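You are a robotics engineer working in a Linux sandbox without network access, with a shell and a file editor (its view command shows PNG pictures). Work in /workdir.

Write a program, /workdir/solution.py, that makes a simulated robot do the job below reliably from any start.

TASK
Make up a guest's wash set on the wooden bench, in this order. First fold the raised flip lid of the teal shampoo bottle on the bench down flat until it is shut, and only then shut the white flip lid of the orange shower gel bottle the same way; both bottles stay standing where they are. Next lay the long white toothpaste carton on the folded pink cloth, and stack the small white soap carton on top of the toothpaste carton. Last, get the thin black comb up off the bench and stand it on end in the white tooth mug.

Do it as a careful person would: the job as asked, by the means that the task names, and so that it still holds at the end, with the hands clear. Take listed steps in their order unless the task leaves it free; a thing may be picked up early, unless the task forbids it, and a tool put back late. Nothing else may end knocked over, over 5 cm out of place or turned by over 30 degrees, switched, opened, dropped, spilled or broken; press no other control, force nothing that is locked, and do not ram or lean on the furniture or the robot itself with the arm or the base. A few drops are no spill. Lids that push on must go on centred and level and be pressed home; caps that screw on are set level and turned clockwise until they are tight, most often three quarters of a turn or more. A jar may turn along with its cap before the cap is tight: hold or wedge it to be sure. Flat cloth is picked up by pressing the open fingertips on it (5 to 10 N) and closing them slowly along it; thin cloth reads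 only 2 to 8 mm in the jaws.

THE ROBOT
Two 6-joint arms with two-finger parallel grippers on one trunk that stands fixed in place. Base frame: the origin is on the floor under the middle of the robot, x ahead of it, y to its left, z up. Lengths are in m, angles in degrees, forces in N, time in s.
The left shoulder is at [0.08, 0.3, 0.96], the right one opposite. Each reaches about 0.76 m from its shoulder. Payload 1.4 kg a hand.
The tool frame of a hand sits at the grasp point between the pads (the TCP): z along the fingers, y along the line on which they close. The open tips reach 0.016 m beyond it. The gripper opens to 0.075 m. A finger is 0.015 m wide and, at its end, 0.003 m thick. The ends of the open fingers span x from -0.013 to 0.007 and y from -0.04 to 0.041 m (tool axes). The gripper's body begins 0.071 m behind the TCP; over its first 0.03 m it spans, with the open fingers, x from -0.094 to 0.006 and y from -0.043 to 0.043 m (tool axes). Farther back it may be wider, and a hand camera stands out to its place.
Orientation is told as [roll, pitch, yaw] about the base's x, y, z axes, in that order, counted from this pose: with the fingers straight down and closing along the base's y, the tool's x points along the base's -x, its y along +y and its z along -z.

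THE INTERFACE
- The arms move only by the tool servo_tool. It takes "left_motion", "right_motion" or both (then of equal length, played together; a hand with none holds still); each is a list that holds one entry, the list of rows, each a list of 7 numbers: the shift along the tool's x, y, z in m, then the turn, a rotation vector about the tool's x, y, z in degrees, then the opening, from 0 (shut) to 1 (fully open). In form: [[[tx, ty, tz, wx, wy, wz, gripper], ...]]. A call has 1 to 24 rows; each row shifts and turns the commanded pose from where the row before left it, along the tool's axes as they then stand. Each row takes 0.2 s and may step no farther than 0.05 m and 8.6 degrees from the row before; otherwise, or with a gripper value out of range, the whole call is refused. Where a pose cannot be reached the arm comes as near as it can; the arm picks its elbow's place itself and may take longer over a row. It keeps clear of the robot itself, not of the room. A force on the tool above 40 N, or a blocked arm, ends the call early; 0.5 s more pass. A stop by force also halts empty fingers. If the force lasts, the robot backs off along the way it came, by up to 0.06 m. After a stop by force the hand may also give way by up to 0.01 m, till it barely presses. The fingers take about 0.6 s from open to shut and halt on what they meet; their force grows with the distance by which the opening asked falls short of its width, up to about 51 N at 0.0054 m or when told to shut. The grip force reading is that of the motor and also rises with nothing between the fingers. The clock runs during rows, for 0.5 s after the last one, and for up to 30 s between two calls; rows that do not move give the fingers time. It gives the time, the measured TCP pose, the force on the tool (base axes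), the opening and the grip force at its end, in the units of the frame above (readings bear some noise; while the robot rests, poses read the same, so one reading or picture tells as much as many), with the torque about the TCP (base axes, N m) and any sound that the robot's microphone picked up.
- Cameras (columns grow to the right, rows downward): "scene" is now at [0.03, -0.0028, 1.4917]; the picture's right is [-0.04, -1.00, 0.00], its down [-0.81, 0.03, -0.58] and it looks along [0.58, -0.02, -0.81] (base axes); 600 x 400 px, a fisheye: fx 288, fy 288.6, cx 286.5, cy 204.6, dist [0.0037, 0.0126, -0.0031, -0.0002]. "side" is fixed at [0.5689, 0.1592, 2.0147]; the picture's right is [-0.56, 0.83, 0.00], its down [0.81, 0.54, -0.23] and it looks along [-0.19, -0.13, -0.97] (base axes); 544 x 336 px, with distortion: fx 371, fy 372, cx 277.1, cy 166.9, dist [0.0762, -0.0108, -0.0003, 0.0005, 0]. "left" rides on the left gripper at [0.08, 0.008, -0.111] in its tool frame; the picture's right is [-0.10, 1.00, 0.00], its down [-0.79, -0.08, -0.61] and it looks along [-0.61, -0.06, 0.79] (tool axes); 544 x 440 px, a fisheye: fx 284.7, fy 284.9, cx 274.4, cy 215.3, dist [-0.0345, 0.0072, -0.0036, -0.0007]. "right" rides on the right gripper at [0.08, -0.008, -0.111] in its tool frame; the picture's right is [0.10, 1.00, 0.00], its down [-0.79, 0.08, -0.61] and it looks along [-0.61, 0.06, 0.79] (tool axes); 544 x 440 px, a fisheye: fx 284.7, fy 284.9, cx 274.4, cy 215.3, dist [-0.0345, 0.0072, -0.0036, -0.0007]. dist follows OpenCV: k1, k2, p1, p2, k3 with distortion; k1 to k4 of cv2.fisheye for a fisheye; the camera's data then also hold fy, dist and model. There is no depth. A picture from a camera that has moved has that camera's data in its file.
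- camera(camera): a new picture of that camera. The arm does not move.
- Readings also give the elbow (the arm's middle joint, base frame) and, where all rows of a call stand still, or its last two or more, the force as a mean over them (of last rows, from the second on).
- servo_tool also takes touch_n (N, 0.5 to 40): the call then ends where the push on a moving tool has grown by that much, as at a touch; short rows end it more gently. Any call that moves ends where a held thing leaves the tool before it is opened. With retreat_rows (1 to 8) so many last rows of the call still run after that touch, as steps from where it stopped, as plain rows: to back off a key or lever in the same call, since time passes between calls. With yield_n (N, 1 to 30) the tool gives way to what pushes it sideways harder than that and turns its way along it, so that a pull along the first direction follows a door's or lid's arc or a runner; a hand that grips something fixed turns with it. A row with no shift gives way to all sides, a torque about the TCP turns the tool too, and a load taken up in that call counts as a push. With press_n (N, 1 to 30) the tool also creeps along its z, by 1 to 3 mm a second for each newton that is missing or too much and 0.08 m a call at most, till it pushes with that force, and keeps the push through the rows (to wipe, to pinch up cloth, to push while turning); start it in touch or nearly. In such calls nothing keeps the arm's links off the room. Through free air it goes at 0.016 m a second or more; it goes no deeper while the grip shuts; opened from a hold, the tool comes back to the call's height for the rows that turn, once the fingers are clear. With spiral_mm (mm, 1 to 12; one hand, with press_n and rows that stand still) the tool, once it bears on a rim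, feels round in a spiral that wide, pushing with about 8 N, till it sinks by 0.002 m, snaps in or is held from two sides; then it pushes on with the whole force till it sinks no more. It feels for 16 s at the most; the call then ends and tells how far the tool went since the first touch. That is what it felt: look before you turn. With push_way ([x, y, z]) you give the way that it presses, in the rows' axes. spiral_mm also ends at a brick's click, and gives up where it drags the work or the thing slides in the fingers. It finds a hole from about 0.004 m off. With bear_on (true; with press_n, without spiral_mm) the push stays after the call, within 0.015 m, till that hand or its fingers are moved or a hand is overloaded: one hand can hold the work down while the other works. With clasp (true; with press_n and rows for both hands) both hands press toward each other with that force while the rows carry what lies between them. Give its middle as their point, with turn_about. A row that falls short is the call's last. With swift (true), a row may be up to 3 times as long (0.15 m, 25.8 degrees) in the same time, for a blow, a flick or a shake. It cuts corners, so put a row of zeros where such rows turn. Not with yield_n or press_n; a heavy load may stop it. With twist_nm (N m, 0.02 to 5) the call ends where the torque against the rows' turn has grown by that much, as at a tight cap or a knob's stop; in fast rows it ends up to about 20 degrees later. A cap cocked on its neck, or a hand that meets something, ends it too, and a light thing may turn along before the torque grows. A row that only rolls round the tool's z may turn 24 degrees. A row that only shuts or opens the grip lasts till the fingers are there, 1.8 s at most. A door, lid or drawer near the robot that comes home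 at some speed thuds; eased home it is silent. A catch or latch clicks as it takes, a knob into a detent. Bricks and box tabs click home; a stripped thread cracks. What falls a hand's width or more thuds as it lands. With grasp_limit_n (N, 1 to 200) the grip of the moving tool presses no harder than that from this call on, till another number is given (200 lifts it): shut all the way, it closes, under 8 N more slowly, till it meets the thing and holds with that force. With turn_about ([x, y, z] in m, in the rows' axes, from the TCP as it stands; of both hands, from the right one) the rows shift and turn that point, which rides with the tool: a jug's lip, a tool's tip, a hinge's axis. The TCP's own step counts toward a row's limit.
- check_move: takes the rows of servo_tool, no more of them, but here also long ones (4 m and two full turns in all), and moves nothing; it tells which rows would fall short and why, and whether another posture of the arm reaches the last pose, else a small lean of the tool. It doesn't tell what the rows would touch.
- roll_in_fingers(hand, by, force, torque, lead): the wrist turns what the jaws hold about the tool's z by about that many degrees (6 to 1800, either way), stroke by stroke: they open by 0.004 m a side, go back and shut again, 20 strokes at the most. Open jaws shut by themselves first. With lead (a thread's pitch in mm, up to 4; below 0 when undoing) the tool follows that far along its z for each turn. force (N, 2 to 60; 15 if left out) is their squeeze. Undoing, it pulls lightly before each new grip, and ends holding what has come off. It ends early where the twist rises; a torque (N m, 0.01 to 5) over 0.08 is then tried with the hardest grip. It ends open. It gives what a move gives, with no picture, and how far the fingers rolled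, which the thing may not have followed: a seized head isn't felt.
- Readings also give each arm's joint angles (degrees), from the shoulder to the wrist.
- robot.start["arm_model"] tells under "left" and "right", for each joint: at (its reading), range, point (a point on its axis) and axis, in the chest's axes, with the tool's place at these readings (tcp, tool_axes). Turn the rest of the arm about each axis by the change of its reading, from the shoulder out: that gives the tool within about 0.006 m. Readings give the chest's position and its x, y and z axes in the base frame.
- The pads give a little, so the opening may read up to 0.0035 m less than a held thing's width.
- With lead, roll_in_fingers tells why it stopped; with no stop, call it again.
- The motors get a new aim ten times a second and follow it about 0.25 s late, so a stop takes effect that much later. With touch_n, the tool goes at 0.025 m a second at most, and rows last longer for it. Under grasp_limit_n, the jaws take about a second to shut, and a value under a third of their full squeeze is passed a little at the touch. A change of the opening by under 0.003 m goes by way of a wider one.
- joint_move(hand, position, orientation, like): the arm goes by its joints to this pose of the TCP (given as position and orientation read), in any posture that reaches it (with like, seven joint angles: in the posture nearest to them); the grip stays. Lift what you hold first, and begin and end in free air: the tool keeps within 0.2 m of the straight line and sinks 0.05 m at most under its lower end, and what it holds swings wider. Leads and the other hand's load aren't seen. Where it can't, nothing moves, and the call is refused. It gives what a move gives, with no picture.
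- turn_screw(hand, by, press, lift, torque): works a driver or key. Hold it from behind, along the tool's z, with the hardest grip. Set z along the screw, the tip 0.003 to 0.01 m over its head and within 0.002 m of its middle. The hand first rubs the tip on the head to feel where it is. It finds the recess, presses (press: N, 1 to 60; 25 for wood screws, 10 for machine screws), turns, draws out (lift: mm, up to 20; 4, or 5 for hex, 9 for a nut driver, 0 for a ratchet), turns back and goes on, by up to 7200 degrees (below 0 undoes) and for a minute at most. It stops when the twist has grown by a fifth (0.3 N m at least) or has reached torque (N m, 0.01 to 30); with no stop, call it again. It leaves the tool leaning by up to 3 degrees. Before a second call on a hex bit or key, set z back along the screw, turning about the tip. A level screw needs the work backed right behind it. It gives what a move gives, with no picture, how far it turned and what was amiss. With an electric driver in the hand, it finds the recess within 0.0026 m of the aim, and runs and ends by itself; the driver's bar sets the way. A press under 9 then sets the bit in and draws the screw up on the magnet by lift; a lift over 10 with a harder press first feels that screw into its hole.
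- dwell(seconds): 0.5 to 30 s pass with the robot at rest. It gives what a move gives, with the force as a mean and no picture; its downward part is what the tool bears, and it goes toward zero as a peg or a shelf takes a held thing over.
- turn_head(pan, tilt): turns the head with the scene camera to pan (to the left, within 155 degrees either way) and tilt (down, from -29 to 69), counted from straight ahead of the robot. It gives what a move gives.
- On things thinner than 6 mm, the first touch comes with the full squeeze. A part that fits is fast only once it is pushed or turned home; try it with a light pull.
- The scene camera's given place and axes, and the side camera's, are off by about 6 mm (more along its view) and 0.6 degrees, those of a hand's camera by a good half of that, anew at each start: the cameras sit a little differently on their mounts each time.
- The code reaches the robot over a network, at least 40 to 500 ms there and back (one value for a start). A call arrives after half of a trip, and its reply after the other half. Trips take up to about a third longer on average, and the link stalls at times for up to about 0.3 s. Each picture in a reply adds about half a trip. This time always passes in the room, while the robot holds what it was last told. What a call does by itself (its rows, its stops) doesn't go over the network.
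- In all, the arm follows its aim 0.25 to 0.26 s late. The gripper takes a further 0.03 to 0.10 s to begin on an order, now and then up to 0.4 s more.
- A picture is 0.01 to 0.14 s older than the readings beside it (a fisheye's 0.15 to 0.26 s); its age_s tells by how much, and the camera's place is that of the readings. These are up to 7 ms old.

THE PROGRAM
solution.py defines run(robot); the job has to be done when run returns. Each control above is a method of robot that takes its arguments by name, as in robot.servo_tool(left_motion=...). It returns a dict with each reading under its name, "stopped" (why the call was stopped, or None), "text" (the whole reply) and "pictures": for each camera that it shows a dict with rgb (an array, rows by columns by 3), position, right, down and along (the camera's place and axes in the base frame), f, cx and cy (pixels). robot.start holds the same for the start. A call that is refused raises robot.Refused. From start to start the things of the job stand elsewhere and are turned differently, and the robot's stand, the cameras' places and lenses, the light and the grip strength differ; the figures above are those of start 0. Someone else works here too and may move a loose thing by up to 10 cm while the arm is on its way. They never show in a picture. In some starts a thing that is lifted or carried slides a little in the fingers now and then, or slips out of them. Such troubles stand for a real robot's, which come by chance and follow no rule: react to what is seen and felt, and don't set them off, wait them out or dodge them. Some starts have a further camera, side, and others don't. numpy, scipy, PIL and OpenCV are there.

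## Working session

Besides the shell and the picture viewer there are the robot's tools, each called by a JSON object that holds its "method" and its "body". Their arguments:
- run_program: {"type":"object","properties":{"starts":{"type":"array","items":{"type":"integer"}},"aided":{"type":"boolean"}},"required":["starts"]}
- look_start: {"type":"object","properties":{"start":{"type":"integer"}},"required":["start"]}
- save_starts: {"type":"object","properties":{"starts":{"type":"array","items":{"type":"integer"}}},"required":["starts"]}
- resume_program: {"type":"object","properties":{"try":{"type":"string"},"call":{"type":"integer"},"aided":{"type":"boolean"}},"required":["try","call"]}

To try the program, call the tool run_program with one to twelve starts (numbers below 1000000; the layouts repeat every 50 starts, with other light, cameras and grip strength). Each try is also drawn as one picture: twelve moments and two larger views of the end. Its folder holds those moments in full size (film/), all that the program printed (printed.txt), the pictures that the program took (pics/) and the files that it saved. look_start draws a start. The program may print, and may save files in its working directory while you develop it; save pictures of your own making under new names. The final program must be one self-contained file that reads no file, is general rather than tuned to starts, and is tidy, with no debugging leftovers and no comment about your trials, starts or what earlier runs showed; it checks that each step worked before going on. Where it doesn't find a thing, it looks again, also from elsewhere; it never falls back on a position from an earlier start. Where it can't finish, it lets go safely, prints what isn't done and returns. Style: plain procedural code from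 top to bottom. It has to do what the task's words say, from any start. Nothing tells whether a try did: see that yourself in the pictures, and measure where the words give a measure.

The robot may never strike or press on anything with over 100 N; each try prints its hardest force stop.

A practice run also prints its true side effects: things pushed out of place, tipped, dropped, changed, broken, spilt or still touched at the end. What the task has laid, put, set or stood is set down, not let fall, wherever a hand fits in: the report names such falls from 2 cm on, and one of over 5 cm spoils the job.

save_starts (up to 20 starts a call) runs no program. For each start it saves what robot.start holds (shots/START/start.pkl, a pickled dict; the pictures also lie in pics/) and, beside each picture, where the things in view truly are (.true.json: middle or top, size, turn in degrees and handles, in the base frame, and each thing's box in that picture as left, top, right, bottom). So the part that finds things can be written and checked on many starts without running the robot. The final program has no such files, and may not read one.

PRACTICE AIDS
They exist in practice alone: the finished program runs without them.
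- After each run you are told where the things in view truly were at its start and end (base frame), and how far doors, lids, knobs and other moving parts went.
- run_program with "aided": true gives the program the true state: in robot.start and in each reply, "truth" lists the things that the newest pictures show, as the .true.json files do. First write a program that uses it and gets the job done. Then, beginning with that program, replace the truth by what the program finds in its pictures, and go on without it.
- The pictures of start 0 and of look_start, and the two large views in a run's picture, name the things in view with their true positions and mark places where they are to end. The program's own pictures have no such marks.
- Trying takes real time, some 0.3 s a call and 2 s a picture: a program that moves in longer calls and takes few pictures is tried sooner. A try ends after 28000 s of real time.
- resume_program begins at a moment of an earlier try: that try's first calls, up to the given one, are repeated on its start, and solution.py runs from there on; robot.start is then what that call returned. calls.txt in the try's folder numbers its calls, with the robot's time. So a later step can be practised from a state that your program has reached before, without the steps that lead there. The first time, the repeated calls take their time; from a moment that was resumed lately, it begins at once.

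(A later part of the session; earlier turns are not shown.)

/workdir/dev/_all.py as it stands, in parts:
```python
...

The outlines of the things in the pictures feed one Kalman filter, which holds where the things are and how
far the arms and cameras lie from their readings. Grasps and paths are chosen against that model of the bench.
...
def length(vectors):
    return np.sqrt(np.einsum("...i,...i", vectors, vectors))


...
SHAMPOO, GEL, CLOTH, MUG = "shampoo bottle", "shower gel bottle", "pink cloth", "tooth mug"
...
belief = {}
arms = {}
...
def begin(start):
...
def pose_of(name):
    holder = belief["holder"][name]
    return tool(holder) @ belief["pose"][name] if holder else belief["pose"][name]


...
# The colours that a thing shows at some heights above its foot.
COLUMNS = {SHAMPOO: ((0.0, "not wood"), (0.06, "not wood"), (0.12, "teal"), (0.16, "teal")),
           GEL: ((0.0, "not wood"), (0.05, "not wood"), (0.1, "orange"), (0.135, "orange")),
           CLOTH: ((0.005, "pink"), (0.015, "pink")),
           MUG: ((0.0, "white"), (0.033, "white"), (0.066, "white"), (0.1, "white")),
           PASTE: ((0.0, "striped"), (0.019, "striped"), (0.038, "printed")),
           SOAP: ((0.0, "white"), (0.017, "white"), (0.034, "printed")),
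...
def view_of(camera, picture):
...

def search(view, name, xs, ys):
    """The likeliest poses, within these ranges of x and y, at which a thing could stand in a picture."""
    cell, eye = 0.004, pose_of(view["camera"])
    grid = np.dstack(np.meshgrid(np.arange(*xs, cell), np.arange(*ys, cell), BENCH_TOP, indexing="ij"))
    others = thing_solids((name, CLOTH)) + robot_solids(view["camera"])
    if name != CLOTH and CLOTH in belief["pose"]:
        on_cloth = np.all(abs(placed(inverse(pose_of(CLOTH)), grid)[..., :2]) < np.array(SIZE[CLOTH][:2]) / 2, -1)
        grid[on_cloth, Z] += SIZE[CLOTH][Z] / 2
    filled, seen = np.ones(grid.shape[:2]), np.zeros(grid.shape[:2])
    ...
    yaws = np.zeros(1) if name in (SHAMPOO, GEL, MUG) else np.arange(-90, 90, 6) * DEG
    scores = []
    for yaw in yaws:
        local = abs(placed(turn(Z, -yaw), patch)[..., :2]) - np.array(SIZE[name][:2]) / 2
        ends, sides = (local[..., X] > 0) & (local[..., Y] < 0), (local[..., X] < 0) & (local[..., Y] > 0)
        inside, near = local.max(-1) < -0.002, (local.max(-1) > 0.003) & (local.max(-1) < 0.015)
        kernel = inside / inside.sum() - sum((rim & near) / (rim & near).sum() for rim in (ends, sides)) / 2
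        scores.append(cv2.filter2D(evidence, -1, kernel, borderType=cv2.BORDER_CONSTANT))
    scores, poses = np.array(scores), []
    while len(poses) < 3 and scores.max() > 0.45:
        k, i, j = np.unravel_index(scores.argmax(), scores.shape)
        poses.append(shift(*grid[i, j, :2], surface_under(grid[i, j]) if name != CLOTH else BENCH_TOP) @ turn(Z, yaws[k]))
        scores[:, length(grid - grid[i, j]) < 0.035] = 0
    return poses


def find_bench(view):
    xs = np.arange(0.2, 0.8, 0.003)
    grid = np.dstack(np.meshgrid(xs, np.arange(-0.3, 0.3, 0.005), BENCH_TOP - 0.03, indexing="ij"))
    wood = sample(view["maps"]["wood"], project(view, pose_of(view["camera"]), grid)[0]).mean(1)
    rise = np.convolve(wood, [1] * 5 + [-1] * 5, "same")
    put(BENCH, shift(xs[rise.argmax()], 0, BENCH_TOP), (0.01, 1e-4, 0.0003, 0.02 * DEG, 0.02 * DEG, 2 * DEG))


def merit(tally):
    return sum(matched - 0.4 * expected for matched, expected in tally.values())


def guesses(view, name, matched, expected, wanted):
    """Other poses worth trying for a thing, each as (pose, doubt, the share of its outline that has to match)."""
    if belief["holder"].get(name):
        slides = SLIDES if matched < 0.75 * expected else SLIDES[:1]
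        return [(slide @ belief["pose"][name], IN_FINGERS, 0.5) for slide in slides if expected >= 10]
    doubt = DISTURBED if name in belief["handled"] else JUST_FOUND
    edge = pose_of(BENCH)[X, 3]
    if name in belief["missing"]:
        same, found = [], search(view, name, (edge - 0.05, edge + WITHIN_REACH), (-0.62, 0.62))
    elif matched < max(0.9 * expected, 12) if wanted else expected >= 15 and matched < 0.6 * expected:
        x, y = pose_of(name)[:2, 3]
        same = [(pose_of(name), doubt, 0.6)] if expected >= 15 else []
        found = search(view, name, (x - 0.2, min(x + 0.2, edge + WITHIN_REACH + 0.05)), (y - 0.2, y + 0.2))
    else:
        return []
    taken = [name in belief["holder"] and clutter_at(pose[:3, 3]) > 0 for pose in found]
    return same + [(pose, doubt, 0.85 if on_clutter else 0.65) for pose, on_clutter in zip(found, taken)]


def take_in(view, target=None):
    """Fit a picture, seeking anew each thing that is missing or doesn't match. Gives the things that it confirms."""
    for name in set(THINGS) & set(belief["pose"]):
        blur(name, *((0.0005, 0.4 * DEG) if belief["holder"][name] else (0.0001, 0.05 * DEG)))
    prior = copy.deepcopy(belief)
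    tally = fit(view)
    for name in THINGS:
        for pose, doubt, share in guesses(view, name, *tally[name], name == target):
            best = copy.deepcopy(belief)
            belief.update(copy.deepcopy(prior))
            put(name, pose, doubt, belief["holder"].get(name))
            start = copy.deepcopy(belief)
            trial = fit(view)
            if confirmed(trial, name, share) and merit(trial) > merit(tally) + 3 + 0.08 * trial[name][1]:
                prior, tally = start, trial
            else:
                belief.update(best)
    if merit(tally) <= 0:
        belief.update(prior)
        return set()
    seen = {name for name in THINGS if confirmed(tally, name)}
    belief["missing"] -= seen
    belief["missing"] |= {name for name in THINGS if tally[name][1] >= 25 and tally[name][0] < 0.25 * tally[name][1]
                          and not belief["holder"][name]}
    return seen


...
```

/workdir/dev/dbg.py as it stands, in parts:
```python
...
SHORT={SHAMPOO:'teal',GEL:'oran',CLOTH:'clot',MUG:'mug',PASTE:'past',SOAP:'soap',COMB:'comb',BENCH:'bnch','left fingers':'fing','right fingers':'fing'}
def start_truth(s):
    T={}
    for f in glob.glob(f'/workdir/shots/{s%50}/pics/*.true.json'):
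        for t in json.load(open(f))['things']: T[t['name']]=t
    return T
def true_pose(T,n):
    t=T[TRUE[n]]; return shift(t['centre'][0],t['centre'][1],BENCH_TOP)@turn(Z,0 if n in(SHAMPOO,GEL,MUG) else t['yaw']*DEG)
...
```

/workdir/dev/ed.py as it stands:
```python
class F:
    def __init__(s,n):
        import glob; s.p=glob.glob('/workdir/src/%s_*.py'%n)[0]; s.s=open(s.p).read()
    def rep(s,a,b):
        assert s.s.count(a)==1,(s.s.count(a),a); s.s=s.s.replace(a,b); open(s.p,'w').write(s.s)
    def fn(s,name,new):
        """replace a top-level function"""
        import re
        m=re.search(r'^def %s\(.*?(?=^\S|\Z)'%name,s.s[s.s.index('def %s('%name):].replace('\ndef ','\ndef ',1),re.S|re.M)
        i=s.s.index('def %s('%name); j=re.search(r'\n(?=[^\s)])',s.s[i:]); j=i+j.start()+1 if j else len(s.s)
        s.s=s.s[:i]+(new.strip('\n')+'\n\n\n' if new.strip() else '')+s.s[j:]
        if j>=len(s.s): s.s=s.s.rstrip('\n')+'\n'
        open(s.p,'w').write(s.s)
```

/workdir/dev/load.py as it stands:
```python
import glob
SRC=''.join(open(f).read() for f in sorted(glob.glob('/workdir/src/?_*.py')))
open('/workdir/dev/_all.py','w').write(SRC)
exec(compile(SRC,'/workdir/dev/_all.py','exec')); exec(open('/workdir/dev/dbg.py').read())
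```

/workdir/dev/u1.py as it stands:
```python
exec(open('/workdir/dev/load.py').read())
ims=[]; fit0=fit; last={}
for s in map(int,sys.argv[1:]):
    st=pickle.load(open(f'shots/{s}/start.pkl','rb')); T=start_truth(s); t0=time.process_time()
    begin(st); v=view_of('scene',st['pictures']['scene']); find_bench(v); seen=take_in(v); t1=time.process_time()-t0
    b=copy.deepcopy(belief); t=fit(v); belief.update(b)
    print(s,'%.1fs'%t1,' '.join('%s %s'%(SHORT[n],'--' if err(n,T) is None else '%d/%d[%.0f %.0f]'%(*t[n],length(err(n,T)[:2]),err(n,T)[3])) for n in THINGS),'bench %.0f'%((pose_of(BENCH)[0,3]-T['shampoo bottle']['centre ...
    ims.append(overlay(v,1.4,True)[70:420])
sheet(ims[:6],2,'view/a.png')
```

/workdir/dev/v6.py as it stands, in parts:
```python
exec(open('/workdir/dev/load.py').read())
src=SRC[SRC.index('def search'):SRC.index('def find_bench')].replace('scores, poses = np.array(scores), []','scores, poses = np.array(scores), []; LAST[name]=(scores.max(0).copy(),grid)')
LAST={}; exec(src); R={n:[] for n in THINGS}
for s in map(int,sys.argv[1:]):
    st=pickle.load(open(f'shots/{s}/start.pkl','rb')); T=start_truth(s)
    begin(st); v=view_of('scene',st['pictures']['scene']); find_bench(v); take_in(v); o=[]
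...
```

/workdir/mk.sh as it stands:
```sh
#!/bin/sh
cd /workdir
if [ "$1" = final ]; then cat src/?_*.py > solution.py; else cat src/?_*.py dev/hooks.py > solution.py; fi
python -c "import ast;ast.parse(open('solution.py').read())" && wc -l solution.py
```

```bash
cd /workdir && export OPENBLAS_NUM_THREADS=1; cat > dev/v7.py <<'E'
exec(open('/workdir/dev/load.py').read())
src=SRC[SRC.index('def search'):SRC.index('def find_bench')].replace('scores, poses = np.array(scores), []','scores, poses = np.array(scores), []; LAST[name]=(scores.max(0).copy(),grid)')
LAST={}; exec(src); V=[]
for s in (0,2,3,4,21,27,30,31,32,34,15,39):
    st=pickle.load(open(f'shots/{s}/start.pkl','rb')); T=start_truth(s)
    begin(st); v=view_of('scene',st['pictures']['scene']); find_bench(v); V.append((v,T,copy.deepcopy(belief),copy.deepcopy(arms)))
for n,c in((GEL,'orange'),(SHAMPOO,'teal')):
  for hs in((.1,.135),(.1,.12),(.09,.11),(.08,.11),(.08,.1),(.1,),(.11,),(.12,.16),(.11,.14),(.12,.14),(.1,.13),(.11,.13)):
    COLUMNS[n]=((0,'not wood'),(.05,'not wood'))+tuple((h,c) for h in hs); a=[]
    for v,T,b,ar in V:
        belief.update(b); arms.update(ar); search(v,n,(.28,.9),(-.62,.62))
        sc,g=LAST[n]; d=length((g-true_pose(T,n)[:3,3])[...,:2]); a.append((sc[d<.04].max(),sc[d>.1].max(),d.ravel()[sc.argmax()]))
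    a=np.array(a); print(SHORT[n],hs,'true min %.2f med %.2f false max %.2f  off %.3f'%(a[:,0].min(),np.median(a[:,0]),a[:,1].max(),a[:,2].max()))
E
python dev/v7.py
```

```text
oran (0.1, 0.135) true min 0.40 med 0.45 false max 0.45  off 0.012
oran (0.1, 0.12) true min 0.59 med 0.63 false max 0.42  off 0.014
oran (0.09, 0.11) true min 0.57 med 0.66 false max 0.42  off 0.015
oran (0.08, 0.11) true min 0.60 med 0.62 false max 0.42  off 0.027
oran (0.08, 0.1) true min 0.56 med 0.63 false max 0.41  off 0.038
oran (0.1,) true min 0.55 med 0.63 false max 0.42  off 0.023
oran (0.11,) true min 0.58 med 0.66 false max 0.42  off 0.015
oran (0.12, 0.16) true min 0.28 med 0.33 false max 0.42  off 0.433
oran (0.11, 0.14) true min 0.33 med 0.41 false max 0.44  off 0.299
oran (0.12, 0.14) true min 0.35 med 0.41 false max 0.42  off 0.295
oran (0.1, 0.13) true min 0.48 med 0.52 false max 0.44  off 0.018
oran (0.11, 0.13) true min 0.48 med 0.52 false max 0.41  off 0.014
teal (0.1, 0.135) true min 0.65 med 0.71 false max 0.46  off 0.028
teal (0.1, 0.12) true min 0.63 med 0.72 false max 0.47  off 0.028
teal (0.09, 0.11) true min 0.61 med 0.66 false max 0.48  off 0.040
teal (0.08, 0.11) true min 0.55 med 0.65 false max 0.51  off 0.052
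teal (0.08, 0.1) true min 0.52 med 0.64 false max 0.48  off 0.048
teal (0.1,) true min 0.60 med 0.64 false max 0.58  off 0.024
teal (0.11,) true min 0.68 med 0.71 false max 0.56  off 0.015
teal (0.12, 0.16) true min 0.52 med 0.60 false max 0.42  off 0.015
teal (0.11, 0.14) true min 0.71 med 0.77 false max 0.48  off 0.015
teal (0.12, 0.14) true min 0.74 med 0.79 false max 0.43  off 0.014
teal (0.1, 0.13) true min 0.66 med 0.73 false max 0.46  off 0.028
teal (0.11, 0.13) true min 0.72 med 0.80 false max 0.43  off 0.015
```

```bash
cd /workdir && export OPENBLAS_NUM_THREADS=1; cat > /tmp/e.py <<'E'
exec(open('/workdir/dev/ed.py').read())
c=F('c')
c.rep('(0.12, "teal"), (0.16, "teal"))','(0.12, "teal"), (0.14, "teal"))')
c.rep('(0.1, "orange"), (0.135, "orange"))','(0.095, "orange"), (0.115, "orange"))')
c.rep('''each as (pose, doubt, the share of its outline that has to match)."""''','''each as (pose, doubt, share of its outline to match, merit to gain)."""''')
c.rep('IN_FINGERS, 0.5) for','IN_FINGERS, 0.5, 3) for')
c.rep('[(pose_of(name), doubt, 0.6)]','[(pose_of(name), doubt, 0.6, 3)]')
c.rep('0.85 if on_clutter else 0.65) for','0.85 if on_clutter else 0.65, 8) for')
c.rep('for pose, doubt, share in guesses','for pose, doubt, share, gain in guesses')
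c.rep('merit(tally) + 3 + 0.08','merit(tally) + gain + 0.08')
E
python /tmp/e.py; python dev/u1.py 3 30 34 35 6 27 18 32| cut -c1-170; ./mk.sh
```

```text
3 2.3s teal 57/57[10 0] oran 58/68[11 1] clot 37/38[17 -2] mug -- comb 27/27[11 -1] past -- soap 33/34[12 -0] bench 13
30 2.6s teal 55/61[10 1] oran 53/62[9 -1] clot 36/37[8 2] mug 28/36[9 0] comb 24/24[9 -1] past -- soap 35/35[10 1] bench 4
34 2.3s teal 53/56[15 -1] oran 56/62[12 -0] clot 37/38[11 0] mug -- comb 37/37[15 1] past -- soap 23/24[11 4] bench 15
35 2.4s teal 54/56[10 1] oran 61/70[11 3] clot 35/37[19 -0] mug -- comb 37/37[10 -1] past -- soap 32/36[15 1] bench 10
6 2.4s teal 53/63[20 1] oran 59/69[20 -0] clot 38/38[20 2] mug 21/21[28 0] comb 31/31[18 -1] past -- soap 31/31[16 0] bench 16
27 2.6s teal 51/61[12 1] oran 56/65[11 -1] clot 35/38[16 -1] mug 20/23[23 0] comb 29/33[11 0] past -- soap 30/36[10 -1] bench 12
18 2.8s teal 53/58[11 -1] oran 58/66[10 -1] clot 37/38[8 1] mug -- comb 36/37[10 -0] past -- soap 32/35[9 -1] bench 2
32 2.8s teal 47/58[8 1] oran 57/67[8 -1] clot 34/38[11 2] mug 22/23[16 0] comb 37/37[8 0] past -- soap 34/34[7 1] bench 9
1585 solution.py
```

{"method": "run_program", "body": {"starts": [4,6,15,20,31,36,25,26,35,22], "aided": true}}

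```text
start 4: the program ran to its end; ended at 877 s after 335 calls; force stops 0; side effects: none; picture: runs/020_start4/film.png
truly, at the start (base frame, m): shampoo bottle flip lid middle [0.478, -0.25, 1.064], turned to 110.0 degrees (shut 0.0, open 150.0); shower gel bottle flip lid middle [0.48, -0.13, 1.044], turned to 110.0 degrees (shut 0.0, open 150.0); toothpaste box middle [0.615, 0.243, 0.869], turned 152.0 degrees; folded cleaning cloth middle [0.565, 0.049, 0.86], turned -169.0 degrees; soap box middle [0.415, 0.05, 0.867], turned 90.0 degrees; comb middle [0.414, -0.242, 0.852], turned 86.0 degrees; tooth mug middle [0.589, -0.302, 0.9], turned 5.0 degrees; shampoo bottle middle [0.51, -0.25, 0.947], turned 90.0 degrees; shower gel bottle middle [0.51, -0.13, 0.938], turned 90.0 degrees; cleaning cupboard drawer middle [0.681, 0.34, 0.729], slid to 0.0 (shut 0.0, open 0.575); soap pump head middle [0.71, -0.26, 0.864], slid to -0.0 (shut 0.0, open 0.012); face cloth middle [0.783, 0.457, 0.853], its own corners [[0.916, 0.33, 0.854], [0.911, 0.58, 0.853], [0.659, 0.578, 0.854], [0.664, 0.329, 0.853]], 100% lying open; soap refill bottle middle [0.81, 0.21, 0.951], turned -100.0 degrees; soap pump middle [0.742, -0.191, 0.866], turned -30.0 degrees; right soap cupboard door middle [0.437, -0.284, 0.461], turned to 0.0 degrees (shut 0.0, open 108.0)
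truly, at the end (base frame, m): shampoo bottle flip lid middle [0.51, -0.25, 1.05], turned to -0.0 degrees (shut 0.0, open 150.0); shower gel bottle flip lid middle [0.51, -0.13, 1.03], turned to -0.0 degrees (shut 0.0, open 150.0); toothpaste box middle [0.565, 0.049, 0.889], turned 152.0 degrees; folded cleaning cloth middle [0.565, 0.049, 0.86], turned -169.0 degrees; soap box middle [0.569, 0.046, 0.925], turned 153.0 degrees; comb middle [0.604, -0.291, 0.941], turned -143.0 degrees; tooth mug middle [0.589, -0.302, 0.9], turned 5.0 degrees
truly, parts that move: shampoo bottle flip lid turns from 0 (shut) to 150 (open) degrees: 110 at the start, -0 to 110 on the way, -0 at the end; shower gel bottle flip lid turns from 0 (shut) to 150 (open) degrees: 110 at the start, -0 to 110 on the way, -0 at the end; cleaning cupboard drawer slides from 0 (shut) to 575 (open) mm: 0 at the start, 0 to 0 on the way, 0 at the end; soap pump head slides from 0 (shut) to 12 (open) mm: -0 at the start, -0 to -0 on the way, -0 at the end; right soap cupboard door turns from 0 (shut) to 108 (open) degrees: 0 at the start, 0 to 0 on the way, 0 at the end; left soap cupboard door turns from 0 (shut) to 108 (open) degrees: 0 at the start, 0 to 0 on the way, 0 at the end
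Trouble at 198 can't find the comb
Trouble at 239 can't find the comb
Trouble at 280 can't find the comb
Trouble at 295 can't reach the comb
Trouble at 303 can't reach the comb
Trouble at 311 can't reach the comb
Trouble at 319 can't reach the comb
Trouble at 327 can't reach the comb
Trouble at 335 can't reach the comb
Not done: stand the comb in the mug

start 6: the program ran to its end; ended at 230 s after 133 calls; force stops 0; side effects: none; picture: runs/020_start6/film.png
truly, at the start (base frame, m): shampoo bottle flip lid middle [0.478, -0.15, 1.064], turned to 110.0 degrees (shut 0.0, open 150.0); shower gel bottle flip lid middle [0.48, -0.03, 1.044], turned to 110.0 degrees (shut 0.0, open 150.0); toothpaste box middle [0.507, 0.373, 0.869], turned 15.0 degrees; folded cleaning cloth middle [0.604, 0.194, 0.86], turned 45.0 degrees; soap box middle [0.415, 0.15, 0.867], turned 90.0 degrees; comb middle [0.417, -0.034, 0.852], turned 70.0 degrees; tooth mug middle [0.618, -0.228, 0.9], turned 56.0 degrees; shampoo bottle middle [0.51, -0.15, 0.947], turned 90.0 degrees; shower gel bottle middle [0.51, -0.03, 0.938], turned 90.0 degrees; sponge middle [0.72, -0.39, 0.866]; soap pump head middle [0.71, -0.16, 0.864], slid to -0.0 (shut 0.0, open 0.012); soap pump middle [0.742, -0.091, 0.866], turned -30.0 degrees; top drawer chest drawer middle [0.681, -0.56, 0.728], slid to 0.0 (shut 0.0, open 0.575); basin plug middle [0.71, -0.59, 0.863], turned 90.0 degrees; cleaning cupboard drawer middle [0.681, 0.44, 0.729], slid to 0.0 (shut 0.0, open 0.575); right soap cupboard door middle [0.437, -0.184, 0.461], turned to 0.0 degrees (shut 0.0, open 108.0)
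truly, at the end (base frame, m): shampoo bottle flip lid middle [0.51, -0.15, 1.05], turned to -0.0 degrees (shut 0.0, open 150.0); shower gel bottle flip lid middle [0.51, -0.03, 1.03], turned to -0.0 degrees (shut 0.0, open 150.0); toothpaste box middle [0.604, 0.195, 0.889], turned -4.0 degrees; folded cleaning cloth middle [0.604, 0.194, 0.86], turned 45.0 degrees; soap box middle [0.604, 0.197, 0.925], turned 176.0 degrees; comb middle [0.604, -0.234, 0.941], turned 19.0 degrees; tooth mug middle [0.622, -0.228, 0.9], turned 59.0 degrees
truly, parts that move: shampoo bottle flip lid turns from 0 (shut) to 150 (open) degrees: 110 at the start, -0 to 110 on the way, -0 at the end; shower gel bottle flip lid turns from 0 (shut) to 150 (open) degrees: 110 at the start, -0 to 110 on the way, -0 at the end; soap pump head slides from 0 (shut) to 12 (open) mm: -0 at the start, -0 to -0 on the way, -0 at the end; top drawer chest drawer slides from 0 (shut) to 575 (open) mm: 0 at the start, 0 to 0 on the way, 0 at the end; cleaning cupboard drawer slides from 0 (shut) to 575 (open) mm: 0 at the start, 0 to 0 on the way, 0 at the end; right soap cupboard door turns from 0 (shut) to 108 (open) degrees: 0 at the start, 0 to 0 on the way, 0 at the end; left soap cupboard door turns from 0 (shut) to 108 (open) degrees: 0 at the start, 0 to 0 on the way, 0 at the end; pump sleeve turns from 0 (shut) to 360 (open) degrees: 0 at the start, 0 to 0 on the way, 0 at the end
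The wash set is made up.

start 15: the program ran to its end; ended at 242 s after 133 calls; force stops 0; side effects: none; picture: runs/020_start15/film.png
truly, at the start (base frame, m): shampoo bottle flip lid middle [0.578, -0.15, 1.064], turned to 110.0 degrees (shut 0.0, open 150.0); shower gel bottle flip lid middle [0.58, -0.03, 1.044], turned to 110.0 degrees (shut 0.0, open 150.0); toothpaste box middle [0.657, 0.41, 0.869], turned -122.0 degrees; folded cleaning cloth middle [0.709, 0.186, 0.86], turned -60.0 degrees; soap box middle [0.515, 0.15, 0.867], turned 90.0 degrees; comb middle [0.525, -0.091, 0.852], turned -81.0 degrees; tooth mug middle [0.531, -0.343, 0.9], turned 5.0 degrees; shampoo bottle middle [0.61, -0.15, 0.947], turned 90.0 degrees; shower gel bottle middle [0.61, -0.03, 0.938], turned 90.0 degrees; sponge middle [0.82, -0.39, 0.866]; soap pump head middle [0.81, -0.16, 0.864], slid to -0.0 (shut 0.0, open 0.012); cleaning cupboard drawer middle [0.781, 0.44, 0.729], slid to 0.0 (shut 0.0, open 0.575)
truly, at the end (base frame, m): shampoo bottle flip lid middle [0.61, -0.15, 1.05], turned to -0.0 degrees (shut 0.0, open 150.0); shower gel bottle flip lid middle [0.61, -0.03, 1.03], turned to -0.0 degrees (shut 0.0, open 150.0); toothpaste box middle [0.713, 0.186, 0.889], turned 160.0 degrees; folded cleaning cloth middle [0.709, 0.186, 0.86], turned -60.0 degrees; soap box middle [0.704, 0.189, 0.925], turned 170.0 degrees; comb middle [0.517, -0.356, 0.941], turned -136.0 degrees; tooth mug middle [0.531, -0.343, 0.9], turned 5.0 degrees; hand towel middle [-0.198, 0.782, 1.02], its own corners [[-0.342, 0.766, 0.868], [-0.057, 0.769, 0.871], [-0.061, 0.801, 0.898], [-0.338, 0.792, 0.9]], 7% lying open
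truly, parts that move: shampoo bottle flip lid turns from 0 (shut) to 150 (open) degrees: 110 at the start, -0 to 110 on the way, -0 at the end; shower gel bottle flip lid turns from 0 (shut) to 150 (open) degrees: 110 at the start, -0 to 110 on the way, -0 at the end; soap pump head slides from 0 (shut) to 12 (open) mm: -0 at the start, -0 to -0 on the way, -0 at the end; cleaning cupboard drawer slides from 0 (shut) to 575 (open) mm: 0 at the start, 0 to 0 on the way, 0 at the end; left soap cupboard door turns from 0 (shut) to 108 (open) degrees: 0 at the start, 0 to 0 on the way, 0 at the end; right soap cupboard door turns from 0 (shut) to 108 (open) degrees: 0 at the start, 0 to 0 on the way, 0 at the end; top drawer chest drawer slides from 0 (shut) to 575 (open) mm: 0 at the start, 0 to 0 on the way, 0 at the end
The wash set is made up.

start 20: the program ran to its end; ended at 281 s after 142 calls; force stops 0; side effects: none; picture: runs/020_start20/film.png
truly, at the start (base frame, m): shampoo bottle flip lid middle [0.578, -0.15, 1.064], turned to 110.0 degrees (shut 0.0, open 150.0); shower gel bottle flip lid middle [0.58, -0.03, 1.044], turned to 110.0 degrees (shut 0.0, open 150.0); toothpaste box middle [0.692, 0.336, 0.869], turned -178.0 degrees; folded cleaning cloth middle [0.65, 0.17, 0.86], turned 90.0 degrees; soap box middle [0.515, 0.15, 0.867], turned 90.0 degrees; comb middle [0.499, -0.092, 0.852], turned 93.0 degrees; tooth mug middle [0.512, -0.262, 0.9], turned -165.0 degrees; shampoo bottle middle [0.61, -0.15, 0.947], turned 90.0 degrees; shower gel bottle middle [0.61, -0.03, 0.938], turned 90.0 degrees; cleaning cupboard drawer middle [0.781, 0.44, 0.729], slid to 0.0 (shut 0.0, open 0.575)
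truly, at the end (base frame, m): shampoo bottle flip lid middle [0.61, -0.15, 1.05], turned to -0.0 degrees (shut 0.0, open 150.0); shower gel bottle flip lid middle [0.61, -0.03, 1.03], turned to -0.0 degrees (shut 0.0, open 150.0); toothpaste box middle [0.649, 0.169, 0.889], turned 139.0 degrees; folded cleaning cloth middle [0.65, 0.17, 0.86], turned 90.0 degrees; soap box middle [0.642, 0.176, 0.925], turned 169.0 degrees; comb middle [0.502, -0.255, 0.941], turned 136.0 degrees; tooth mug middle [0.516, -0.268, 0.9], turned -161.0 degrees; hand towel middle [-0.198, 0.782, 1.02], its own corners [[-0.342, 0.766, 0.868], [-0.057, 0.769, 0.871], [-0.061, 0.801, 0.898], [-0.338, 0.792, 0.9]], 7% lying open
truly, parts that move: shampoo bottle flip lid turns from 0 (shut) to 150 (open) degrees: 110 at the start, -0 to 110 on the way, -0 at the end; shower gel bottle flip lid turns from 0 (shut) to 150 (open) degrees: 110 at the start, -0 to 110 on the way, -0 at the end; cleaning cupboard drawer slides from 0 (shut) to 575 (open) mm: 0 at the start, 0 to 0 on the way, 0 at the end; soap pump head slides from 0 (shut) to 12 (open) mm: -0 at the start, -0 to -0 on the way, -0 at the end; left soap cupboard door turns from 0 (shut) to 108 (open) degrees: 0 at the start, 0 to 0 on the way, 0 at the end; pump sleeve turns from 0 (shut) to 360 (open) degrees: 0 at the start, 0 to 0 on the way, 0 at the end; right soap cupboard door turns from 0 (shut) to 108 (open) degrees: 0 at the start, 0 to 0 on the way, 0 at the end
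The wash set is made up.

start 31: the program ran to its end; ended at 455 s after 160 calls; force stops 0; side effects: none; picture: runs/020_start31/film.png
truly, at the start (base frame, m): shampoo bottle flip lid middle [0.478, -0.15, 1.064], turned to 110.0 degrees (shut 0.0, open 150.0); shower gel bottle flip lid middle [0.48, -0.03, 1.044], turned to 110.0 degrees (shut 0.0, open 150.0); toothpaste box middle [0.458, 0.447, 0.869], turned 88.0 degrees; folded cleaning cloth middle [0.55, 0.17, 0.86], turned 90.0 degrees; soap box middle [0.415, 0.15, 0.867], turned 90.0 degrees; comb middle [0.432, -0.068, 0.852], turned 98.0 degrees; tooth mug middle [0.617, -0.164, 0.9], turned 118.0 degrees; shampoo bottle middle [0.51, -0.15, 0.947], turned 90.0 degrees; shower gel bottle middle [0.51, -0.03, 0.938], turned 90.0 degrees; sponge middle [0.72, -0.39, 0.866]; soap pump head middle [0.71, -0.16, 0.864], slid to -0.0 (shut 0.0, open 0.012); cleaning cupboard drawer middle [0.681, 0.44, 0.729], slid to 0.0 (shut 0.0, open 0.575); soap pump middle [0.742, -0.091, 0.866], turned -30.0 degrees; soap refill bottle middle [0.81, 0.31, 0.951], turned -100.0 degrees; top drawer chest drawer middle [0.681, -0.56, 0.728], slid to 0.0 (shut 0.0, open 0.575); soap bottle middle [0.72, 0.03, 0.906], turned -90.0 degrees
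truly, at the end (base frame, m): shampoo bottle flip lid middle [0.51, -0.15, 1.05], turned to -0.0 degrees (shut 0.0, open 150.0); shower gel bottle flip lid middle [0.51, -0.03, 1.03], turned to -0.0 degrees (shut 0.0, open 150.0); toothpaste box middle [0.546, 0.17, 0.889], turned -40.0 degrees; folded cleaning cloth middle [0.55, 0.17, 0.86], turned 90.0 degrees; soap box middle [0.547, 0.173, 0.925], turned 141.0 degrees; comb middle [0.435, -0.007, 0.852], turned 86.0 degrees; tooth mug middle [0.617, -0.164, 0.9], turned 118.0 degrees; shower gel bottle middle [0.51, -0.03, 0.938], turned 90.0 degrees; shampoo bottle middle [0.51, -0.15, 0.947], turned 90.0 degrees; soap bottle middle [0.72, 0.03, 0.906], turned -90.0 degrees; soap pump middle [0.742, -0.091, 0.866], turned -30.0 degrees; soap pump middle [0.85, 0.17, 0.915], turned -170.0 degrees; soap bottle middle [0.85, 0.17, 0.906], turned -170.0 degrees
truly, parts that move: shampoo bottle flip lid turns from 0 (shut) to 150 (open) degrees: 110 at the start, -0 to 110 on the way, -0 at the end; shower gel bottle flip lid turns from 0 (shut) to 150 (open) degrees: 110 at the start, -0 to 110 on the way, -0 at the end; soap pump head slides from 0 (shut) to 12 (open) mm: -0 at the start, -0 to -0 on the way, -0 at the end; cleaning cupboard drawer slides from 0 (shut) to 575 (open) mm: 0 at the start, 0 to 0 on the way, 0 at the end; top drawer chest drawer slides from 0 (shut) to 575 (open) mm: 0 at the start, 0 to 0 on the way, 0 at the end; right soap cupboard door turns from 0 (shut) to 108 (open) degrees: 0 at the start, 0 to 0 on the way, 0 at the end; left soap cupboard door turns from 0 (shut) to 108 (open) degrees: 0 at the start, 0 to 0 on the way, 0 at the end
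Trouble at 140 no clear path
Trouble at 141 no clear path
Trouble at 141 can't set the comb down as it is held
Trouble at 142 no clear path
Trouble at 142 can't set the comb down as it is held
Trouble at 143 no clear path
Trouble at 143 can't set the comb down as it is held
Trouble at 144 no clear path
Trouble at 144 can't set the comb down as it is held
Trouble at 145 no clear path
Trouble at 145 can't set the comb down as it is held
Trouble at 146 no clear path
Trouble at 146 can't set the comb down as it is held
Trouble at 147 no clear path
Trouble at 147 can't set the comb down as it is held
Trouble at 148 no clear path
Trouble at 148 can't set the comb down as it is held
Trouble at 149 no clear path
Trouble at 149 can't set the comb down as it is held
Trouble at 150 no clear path
Not done: stand the comb in the mug

start 36: the program ran to its end; ended at 1222 s after 514 calls; force stops 0; side effects: tumbler tipped; tumbler was pushed out of place; picture: runs/020_start36/film.png
truly, at the start (base frame, m): shampoo bottle flip lid middle [0.428, -0.15, 1.064], turned to 110.0 degrees (shut 0.0, open 150.0); shower gel bottle flip lid middle [0.43, -0.03, 1.044], turned to 110.0 degrees (shut 0.0, open 150.0); toothpaste box middle [0.437, 0.384, 0.869], turned 69.0 degrees; folded cleaning cloth middle [0.516, 0.154, 0.86], turned 3.0 degrees; soap box middle [0.365, 0.15, 0.867], turned 90.0 degrees; comb middle [0.391, -0.188, 0.852], turned 100.0 degrees; tooth mug middle [0.553, -0.183, 0.9], turned 24.0 degrees; shampoo bottle middle [0.46, -0.15, 0.947], turned 90.0 degrees; shower gel bottle middle [0.46, -0.03, 0.938], turned 90.0 degrees; sponge middle [0.67, -0.39, 0.866]; soap pump head middle [0.66, -0.16, 0.864], slid to -0.0 (shut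 0.0, open 0.012); soap pump middle [0.692, -0.091, 0.866], turned -30.0 degrees; top drawer chest drawer middle [0.631, -0.56, 0.728], slid to 0.0 (shut 0.0, open 0.575); cleaning cupboard drawer middle [0.631, 0.44, 0.729], slid to 0.0 (shut 0.0, open 0.575); basin plug middle [0.66, -0.59, 0.863], turned 90.0 degrees; bar of soap middle [0.8, -0.4, 0.865], turned 165.0 degrees
truly, at the end (base frame, m): shampoo bottle flip lid middle [0.46, -0.15, 1.05], turned to -0.0 degrees (shut 0.0, open 150.0); shower gel bottle flip lid middle [0.46, -0.03, 1.03], turned to -0.0 degrees (shut 0.0, open 150.0); toothpaste box middle [0.513, 0.154, 0.889], turned -26.0 degrees; folded cleaning cloth middle [0.516, 0.154, 0.86], turned 3.0 degrees; soap box middle [0.516, 0.155, 0.925], turned 154.0 degrees; comb middle [0.647, -0.076, 0.852], turned 47.0 degrees; tooth mug middle [0.546, -0.186, 0.881], turned -35.0 degrees
truly, parts that move: shampoo bottle flip lid turns from 0 (shut) to 150 (open) degrees: 110 at the start, -0 to 110 on the way, -0 at the end; shower gel bottle flip lid turns from 0 (shut) to 150 (open) degrees: 110 at the start, -0 to 110 on the way, -0 at the end; soap pump head slides from 0 (shut) to 12 (open) mm: -0 at the start, -0 to -0 on the way, -0 at the end; top drawer chest drawer slides from 0 (shut) to 575 (open) mm: 0 at the start, 0 to 0 on the way, 0 at the end; cleaning cupboard drawer slides from 0 (shut) to 575 (open) mm: 0 at the start, 0 to 0 on the way, 0 at the end; left soap cupboard door turns from 0 (shut) to 108 (open) degrees: 0 at the start, 0 to 0 on the way, 0 at the end; right soap cupboard door turns from 0 (shut) to 108 (open) degrees: 0 at the start, 0 to 0 on the way, 0 at the end; pump sleeve turns from 0 (shut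) to 360 (open) degrees: 0 at the start, 0 to 0 on the way, 0 at the end
Trouble at 64 stopped in row 6 (left hand): the held thing left the tool; the commanded pose is now the measured one
Trouble at 210 can't find the comb or the tooth mug
Trouble at 248 can't find the comb or the tooth mug
Trouble at 286 can't find the comb or the tooth mug
Trouble at 324 can't find the comb or the tooth mug
Trouble at 362 can't find the comb or the tooth mug
Trouble at 400 can't find the comb or the tooth mug
Trouble at 438 can't find the comb or the tooth mug
Trouble at 476 can't find the comb or the tooth mug
Trouble at 514 can't find the comb or the tooth mug
Not done: stand the comb in the mug

start 25: the program ran to its end; ended at 320 s after 152 calls; force stops 0; side effects: none; picture: runs/020_start25/film.png
truly, at the start (base frame, m): shampoo bottle flip lid middle [0.478, -0.15, 1.064], turned to 110.0 degrees (shut 0.0, open 150.0); shower gel bottle flip lid middle [0.48, -0.03, 1.044], turned to 110.0 degrees (shut 0.0, open 150.0); toothpaste box middle [0.487, 0.368, 0.869], turned -51.0 degrees; folded cleaning cloth middle [0.55, 0.17, 0.86], turned 90.0 degrees; soap box middle [0.415, 0.15, 0.867], turned 90.0 degrees; comb middle [0.452, -0.067, 0.852], turned -90.0 degrees; tooth mug middle [0.556, -0.296, 0.9], turned 107.0 degrees; shampoo bottle middle [0.51, -0.15, 0.947], turned 90.0 degrees; shower gel bottle middle [0.51, -0.03, 0.938], turned 90.0 degrees; sponge middle [0.72, -0.39, 0.866]; soap pump head middle [0.71, -0.16, 0.864], slid to -0.0 (shut 0.0, open 0.012); cleaning cupboard drawer middle [0.681, 0.44, 0.729], slid to 0.0 (shut 0.0, open 0.575); soap pump middle [0.742, -0.091, 0.866], turned -30.0 degrees; top drawer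 chest drawer middle [0.681, -0.56, 0.728], slid to 0.0 (shut 0.0, open 0.575); soap refill bottle middle [0.81, 0.31, 0.951], turned -100.0 degrees; basin plug middle [0.71, -0.59, 0.863], turned 90.0 degrees
truly, at the end (base frame, m): shampoo bottle flip lid middle [0.51, -0.15, 1.05], turned to -0.0 degrees (shut 0.0, open 150.0); shower gel bottle flip lid middle [0.511, -0.03, 1.03], turned to -0.0 degrees (shut 0.0, open 150.0); toothpaste box middle [0.542, 0.172, 0.889], turned -41.0 degrees; folded cleaning cloth middle [0.55, 0.17, 0.86], turned 90.0 degrees; soap box middle [0.541, 0.174, 0.925], turned 139.0 degrees; comb middle [0.557, -0.297, 0.946], turned -154.0 degrees; tooth mug middle [0.556, -0.296, 0.9], turned 107.0 degrees
truly, parts that move: shampoo bottle flip lid turns from 0 (shut) to 150 (open) degrees: 110 at the start, -0 to 110 on the way, -0 at the end; shower gel bottle flip lid turns from 0 (shut) to 150 (open) degrees: 110 at the start, -0 to 110 on the way, -0 at the end; soap pump head slides from 0 (shut) to 12 (open) mm: -0 at the start, -0 to -0 on the way, -0 at the end; cleaning cupboard drawer slides from 0 (shut) to 575 (open) mm: 0 at the start, 0 to 0 on the way, 0 at the end; top drawer chest drawer slides from 0 (shut) to 575 (open) mm: 0 at the start, 0 to 0 on the way, 0 at the end; right soap cupboard door turns from 0 (shut) to 108 (open) degrees: 0 at the start, 0 to 0 on the way, 0 at the end; pump sleeve turns from 0 (shut) to 360 (open) degrees: -0 at the start, -0 to -0 on the way, -0 at the end; left soap cupboard door turns from 0 (shut) to 108 (open) degrees: 0 at the start, 0 to 0 on the way, 0 at the end
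The wash set is made up.

start 26: the program ran to its end; ended at 297 s after 140 calls; force stops 0; side effects: none; picture: runs/020_start26/film.png
truly, at the start (base frame, m): shampoo bottle flip lid middle [0.578, -0.15, 1.064], turned to 110.0 degrees (shut 0.0, open 150.0); shower gel bottle flip lid middle [0.58, -0.03, 1.044], turned to 110.0 degrees (shut 0.0, open 150.0); toothpaste box middle [0.626, 0.4, 0.869], turned 38.0 degrees; folded cleaning cloth middle [0.736, 0.179, 0.86], turned -3.0 degrees; soap box middle [0.515, 0.15, 0.867], turned 90.0 degrees; comb middle [0.513, -0.188, 0.852], turned 101.0 degrees; tooth mug middle [0.618, -0.306, 0.9], turned -103.0 degrees; shampoo bottle middle [0.61, -0.15, 0.947], turned 90.0 degrees; shower gel bottle middle [0.61, -0.03, 0.938], turned 90.0 degrees; sponge middle [0.82, -0.39, 0.866]; soap pump head middle [0.81, -0.16, 0.864], slid to -0.0 (shut 0.0, open 0.012); cleaning cupboard drawer middle [0.781, 0.44, 0.729], slid to 0.0 (shut 0.0, open 0.575)
truly, at the end (base frame, m): shampoo bottle flip lid middle [0.61, -0.15, 1.05], turned to -0.0 degrees (shut 0.0, open 150.0); shower gel bottle flip lid middle [0.61, -0.03, 1.03], turned to -0.0 degrees (shut 0.0, open 150.0); toothpaste box middle [0.721, 0.185, 0.889], turned -23.0 degrees; folded cleaning cloth middle [0.736, 0.179, 0.86], turned -3.0 degrees; soap box middle [0.708, 0.189, 0.925], turned 166.0 degrees; comb middle [0.603, -0.318, 0.941], turned 39.0 degrees; tooth mug middle [0.618, -0.306, 0.9], turned -102.0 degrees; hand towel middle [-0.198, 0.782, 1.02], its own corners [[-0.342, 0.766, 0.868], [-0.057, 0.769, 0.871], [-0.061, 0.801, 0.898], [-0.338, 0.792, 0.9]], 7% lying open
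truly, parts that move: shampoo bottle flip lid turns from 0 (shut) to 150 (open) degrees: 110 at the start, -0 to 110 on the way, -0 at the end; shower gel bottle flip lid turns from 0 (shut) to 150 (open) degrees: 110 at the start, -0 to 110 on the way, -0 at the end; soap pump head slides from 0 (shut) to 12 (open) mm: -0 at the start, -0 to -0 on the way, -0 at the end; cleaning cupboard drawer slides from 0 (shut) to 575 (open) mm: 0 at the start, 0 to 0 on the way, 0 at the end; left soap cupboard door turns from 0 (shut) to 108 (open) degrees: 0 at the start, 0 to 0 on the way, 0 at the end; right soap cupboard door turns from 0 (shut) to 108 (open) degrees: 0 at the start, 0 to 0 on the way, 0 at the end; top drawer chest drawer slides from 0 (shut) to 575 (open) mm: 0 at the start, 0 to 0 on the way, 0 at the end
The wash set is made up.

start 35: the program ran to its end; ended at 632 s after 292 calls; force stops 0; side effects: none; picture: runs/020_start35/film.png
truly, at the start (base frame, m): shampoo bottle flip lid middle [0.578, -0.15, 1.064], turned to 110.0 degrees (shut 0.0, open 150.0); shower gel bottle flip lid middle [0.58, -0.03, 1.044], turned to 110.0 degrees (shut 0.0, open 150.0); toothpaste box middle [0.588, 0.436, 0.869], turned 22.0 degrees; folded cleaning cloth middle [0.729, 0.212, 0.86], turned -113.0 degrees; soap box middle [0.542, 0.149, 0.867], turned -49.0 degrees; comb middle [0.52, -0.07, 0.852], turned 90.0 degrees; tooth mug middle [0.6, -0.335, 0.9], turned -86.0 degrees; shampoo bottle middle [0.61, -0.15, 0.947], turned 90.0 degrees; shower gel bottle middle [0.61, -0.03, 0.938], turned 90.0 degrees; sponge middle [0.82, -0.39, 0.866]; soap pump head middle [0.81, -0.16, 0.864], slid to -0.0 (shut 0.0, open 0.012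); cleaning cupboard drawer middle [0.781, 0.44, 0.729], slid to 0.0 (shut 0.0, open 0.575)
truly, at the end (base frame, m): shampoo bottle flip lid middle [0.61, -0.15, 1.05], turned to -0.0 degrees (shut 0.0, open 150.0); shower gel bottle flip lid middle [0.61, -0.03, 1.03], turned to -0.0 degrees (shut 0.0, open 150.0); toothpaste box middle [0.726, 0.213, 0.889], turned -12.0 degrees; folded cleaning cloth middle [0.729, 0.213, 0.86], turned -112.0 degrees; soap box middle [0.713, 0.218, 0.925], turned -11.0 degrees; comb middle [0.582, -0.333, 0.941], turned -6.0 degrees; tooth mug middle [0.6, -0.335, 0.9], turned -86.0 degrees; hand towel middle [-0.198, 0.782, 1.02], its own corners [[-0.342, 0.766, 0.868], [-0.057, 0.769, 0.871], [-0.061, 0.801, 0.898], [-0.338, 0.792, 0.9]], 7% lying open
truly, parts that move: shampoo bottle flip lid turns from 0 (shut) to 150 (open) degrees: 110 at the start, -0 to 110 on the way, -0 at the end; shower gel bottle flip lid turns from 0 (shut) to 150 (open) degrees: 110 at the start, -0 to 110 on the way, -0 at the end; soap pump head slides from 0 (shut) to 12 (open) mm: -0 at the start, -0 to -0 on the way, -0 at the end; cleaning cupboard drawer slides from 0 (shut) to 575 (open) mm: 0 at the start, 0 to 0 on the way, 0 at the end; left soap cupboard door turns from 0 (shut) to 108 (open) degrees: 0 at the start, 0 to 0 on the way, 0 at the end; right soap cupboard door turns from 0 (shut) to 108 (open) degrees: 0 at the start, 0 to 0 on the way, 0 at the end; pump sleeve turns from 0 (shut) to 360 (open) degrees: -0 at the start, -0 to -0 on the way, -0 at the end; top drawer chest drawer slides from 0 (shut) to 575 (open) mm: 0 at the start, 0 to 0 on the way, 0 at the end
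Trouble at 135 can't set the comb down as it is held
Trouble at 218 can't set the comb down as it is held
The wash set is made up.

start 22: the program ran to its end; ended at 505 s after 135 calls; force stops 0; side effects: tumbler was pushed out of place; picture: runs/020_start22/film.png
truly, at the start (base frame, m): shampoo bottle flip lid middle [0.478, -0.15, 1.064], turned to 110.0 degrees (shut 0.0, open 150.0); shower gel bottle flip lid middle [0.48, -0.03, 1.044], turned to 110.0 degrees (shut 0.0, open 150.0); toothpaste box middle [0.591, 0.413, 0.869], turned -81.0 degrees; folded cleaning cloth middle [0.637, 0.187, 0.86], turned -6.0 degrees; soap box middle [0.469, 0.258, 0.867], turned 152.0 degrees; comb middle [0.42, -0.07, 0.852], turned 90.0 degrees; tooth mug middle [0.419, -0.334, 0.9], turned 35.0 degrees; shampoo bottle middle [0.51, -0.15, 0.947], turned 90.0 degrees; sponge middle [0.72, -0.39, 0.866]; soap pump head middle [0.71, -0.16, 0.864], slid to -0.0 (shut 0.0, open 0.012); shower gel bottle middle [0.51, -0.03, 0.938], turned 90.0 degrees; soap pump middle [0.742, -0.091, 0.866], turned -30.0 degrees; top drawer chest drawer middle [0.681, -0.56, 0.728], slid to 0.0 (shut 0.0, open 0.575); basin plug middle [0.71, -0.59, 0.863], turned 90.0 degrees; cleaning cupboard drawer middle [0.681, 0.44, 0.729], slid to 0.0 (shut 0.0, open 0.575); bar of soap middle [0.85, -0.4, 0.865], turned 165.0 degrees
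truly, at the end (base frame, m): shampoo bottle flip lid middle [0.51, -0.15, 1.05], turned to -0.0 degrees (shut 0.0, open 150.0); shower gel bottle flip lid middle [0.51, -0.03, 1.03], turned to -0.0 degrees (shut 0.0, open 150.0); toothpaste box middle [0.631, 0.192, 0.889], turned 164.0 degrees; folded cleaning cloth middle [0.637, 0.187, 0.86], turned -6.0 degrees; soap box middle [0.612, 0.198, 0.925], turned 166.0 degrees; comb middle [0.423, -0.067, 0.852], turned 92.0 degrees; tooth mug middle [0.39, -0.333, 0.9], turned 93.0 degrees; shampoo bottle middle [0.51, -0.15, 0.947], turned 90.0 degrees; shower gel bottle middle [0.51, -0.03, 0.938], turned 90.0 degrees; soap pump head middle [0.71, -0.16, 0.864], slid to -0.0 (shut 0.0, open 0.012); soap pump middle [0.742, -0.091, 0.866], turned -30.0 degrees; soap bottle middle [0.72, 0.03, 0.906], turned -90.0 degrees; sponge middle [0.72, -0.39, 0.866]
truly, parts that move: shampoo bottle flip lid turns from 0 (shut) to 150 (open) degrees: 110 at the start, -0 to 110 on the way, -0 at the end; shower gel bottle flip lid turns from 0 (shut) to 150 (open) degrees: 110 at the start, -0 to 110 on the way, -0 at the end; soap pump head slides from 0 (shut) to 12 (open) mm: -0 at the start, -0 to -0 on the way, -0 at the end; top drawer chest drawer slides from 0 (shut) to 575 (open) mm: 0 at the start, 0 to 0 on the way, 0 at the end; cleaning cupboard drawer slides from 0 (shut) to 575 (open) mm: 0 at the start, 0 to 0 on the way, 0 at the end; right soap cupboard door turns from 0 (shut) to 108 (open) degrees: 0 at the start, 0 to 0 on the way, 0 at the end
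Trouble at 3 out of reach
Trouble at 115 no clear path
Trouble at 116 no clear path
Trouble at 116 no clear path
Trouble at 117 no clear path
Trouble at 117 no clear path
Trouble at 118 no clear path
Trouble at 118 no clear path
Trouble at 119 no clear path
Trouble at 119 no clear path
Trouble at 120 no clear path
Trouble at 120 no clear path
Trouble at 121 no clear path
Trouble at 121 no clear path
Trouble at 122 no clear path
Trouble at 122 no clear path
Trouble at 123 no clear path
Trouble at 123 no clear path
Trouble at 124 no clear path
Trouble at 124 no clear path
Trouble at 125 no clear path
Not done: stand the comb in the mug
```

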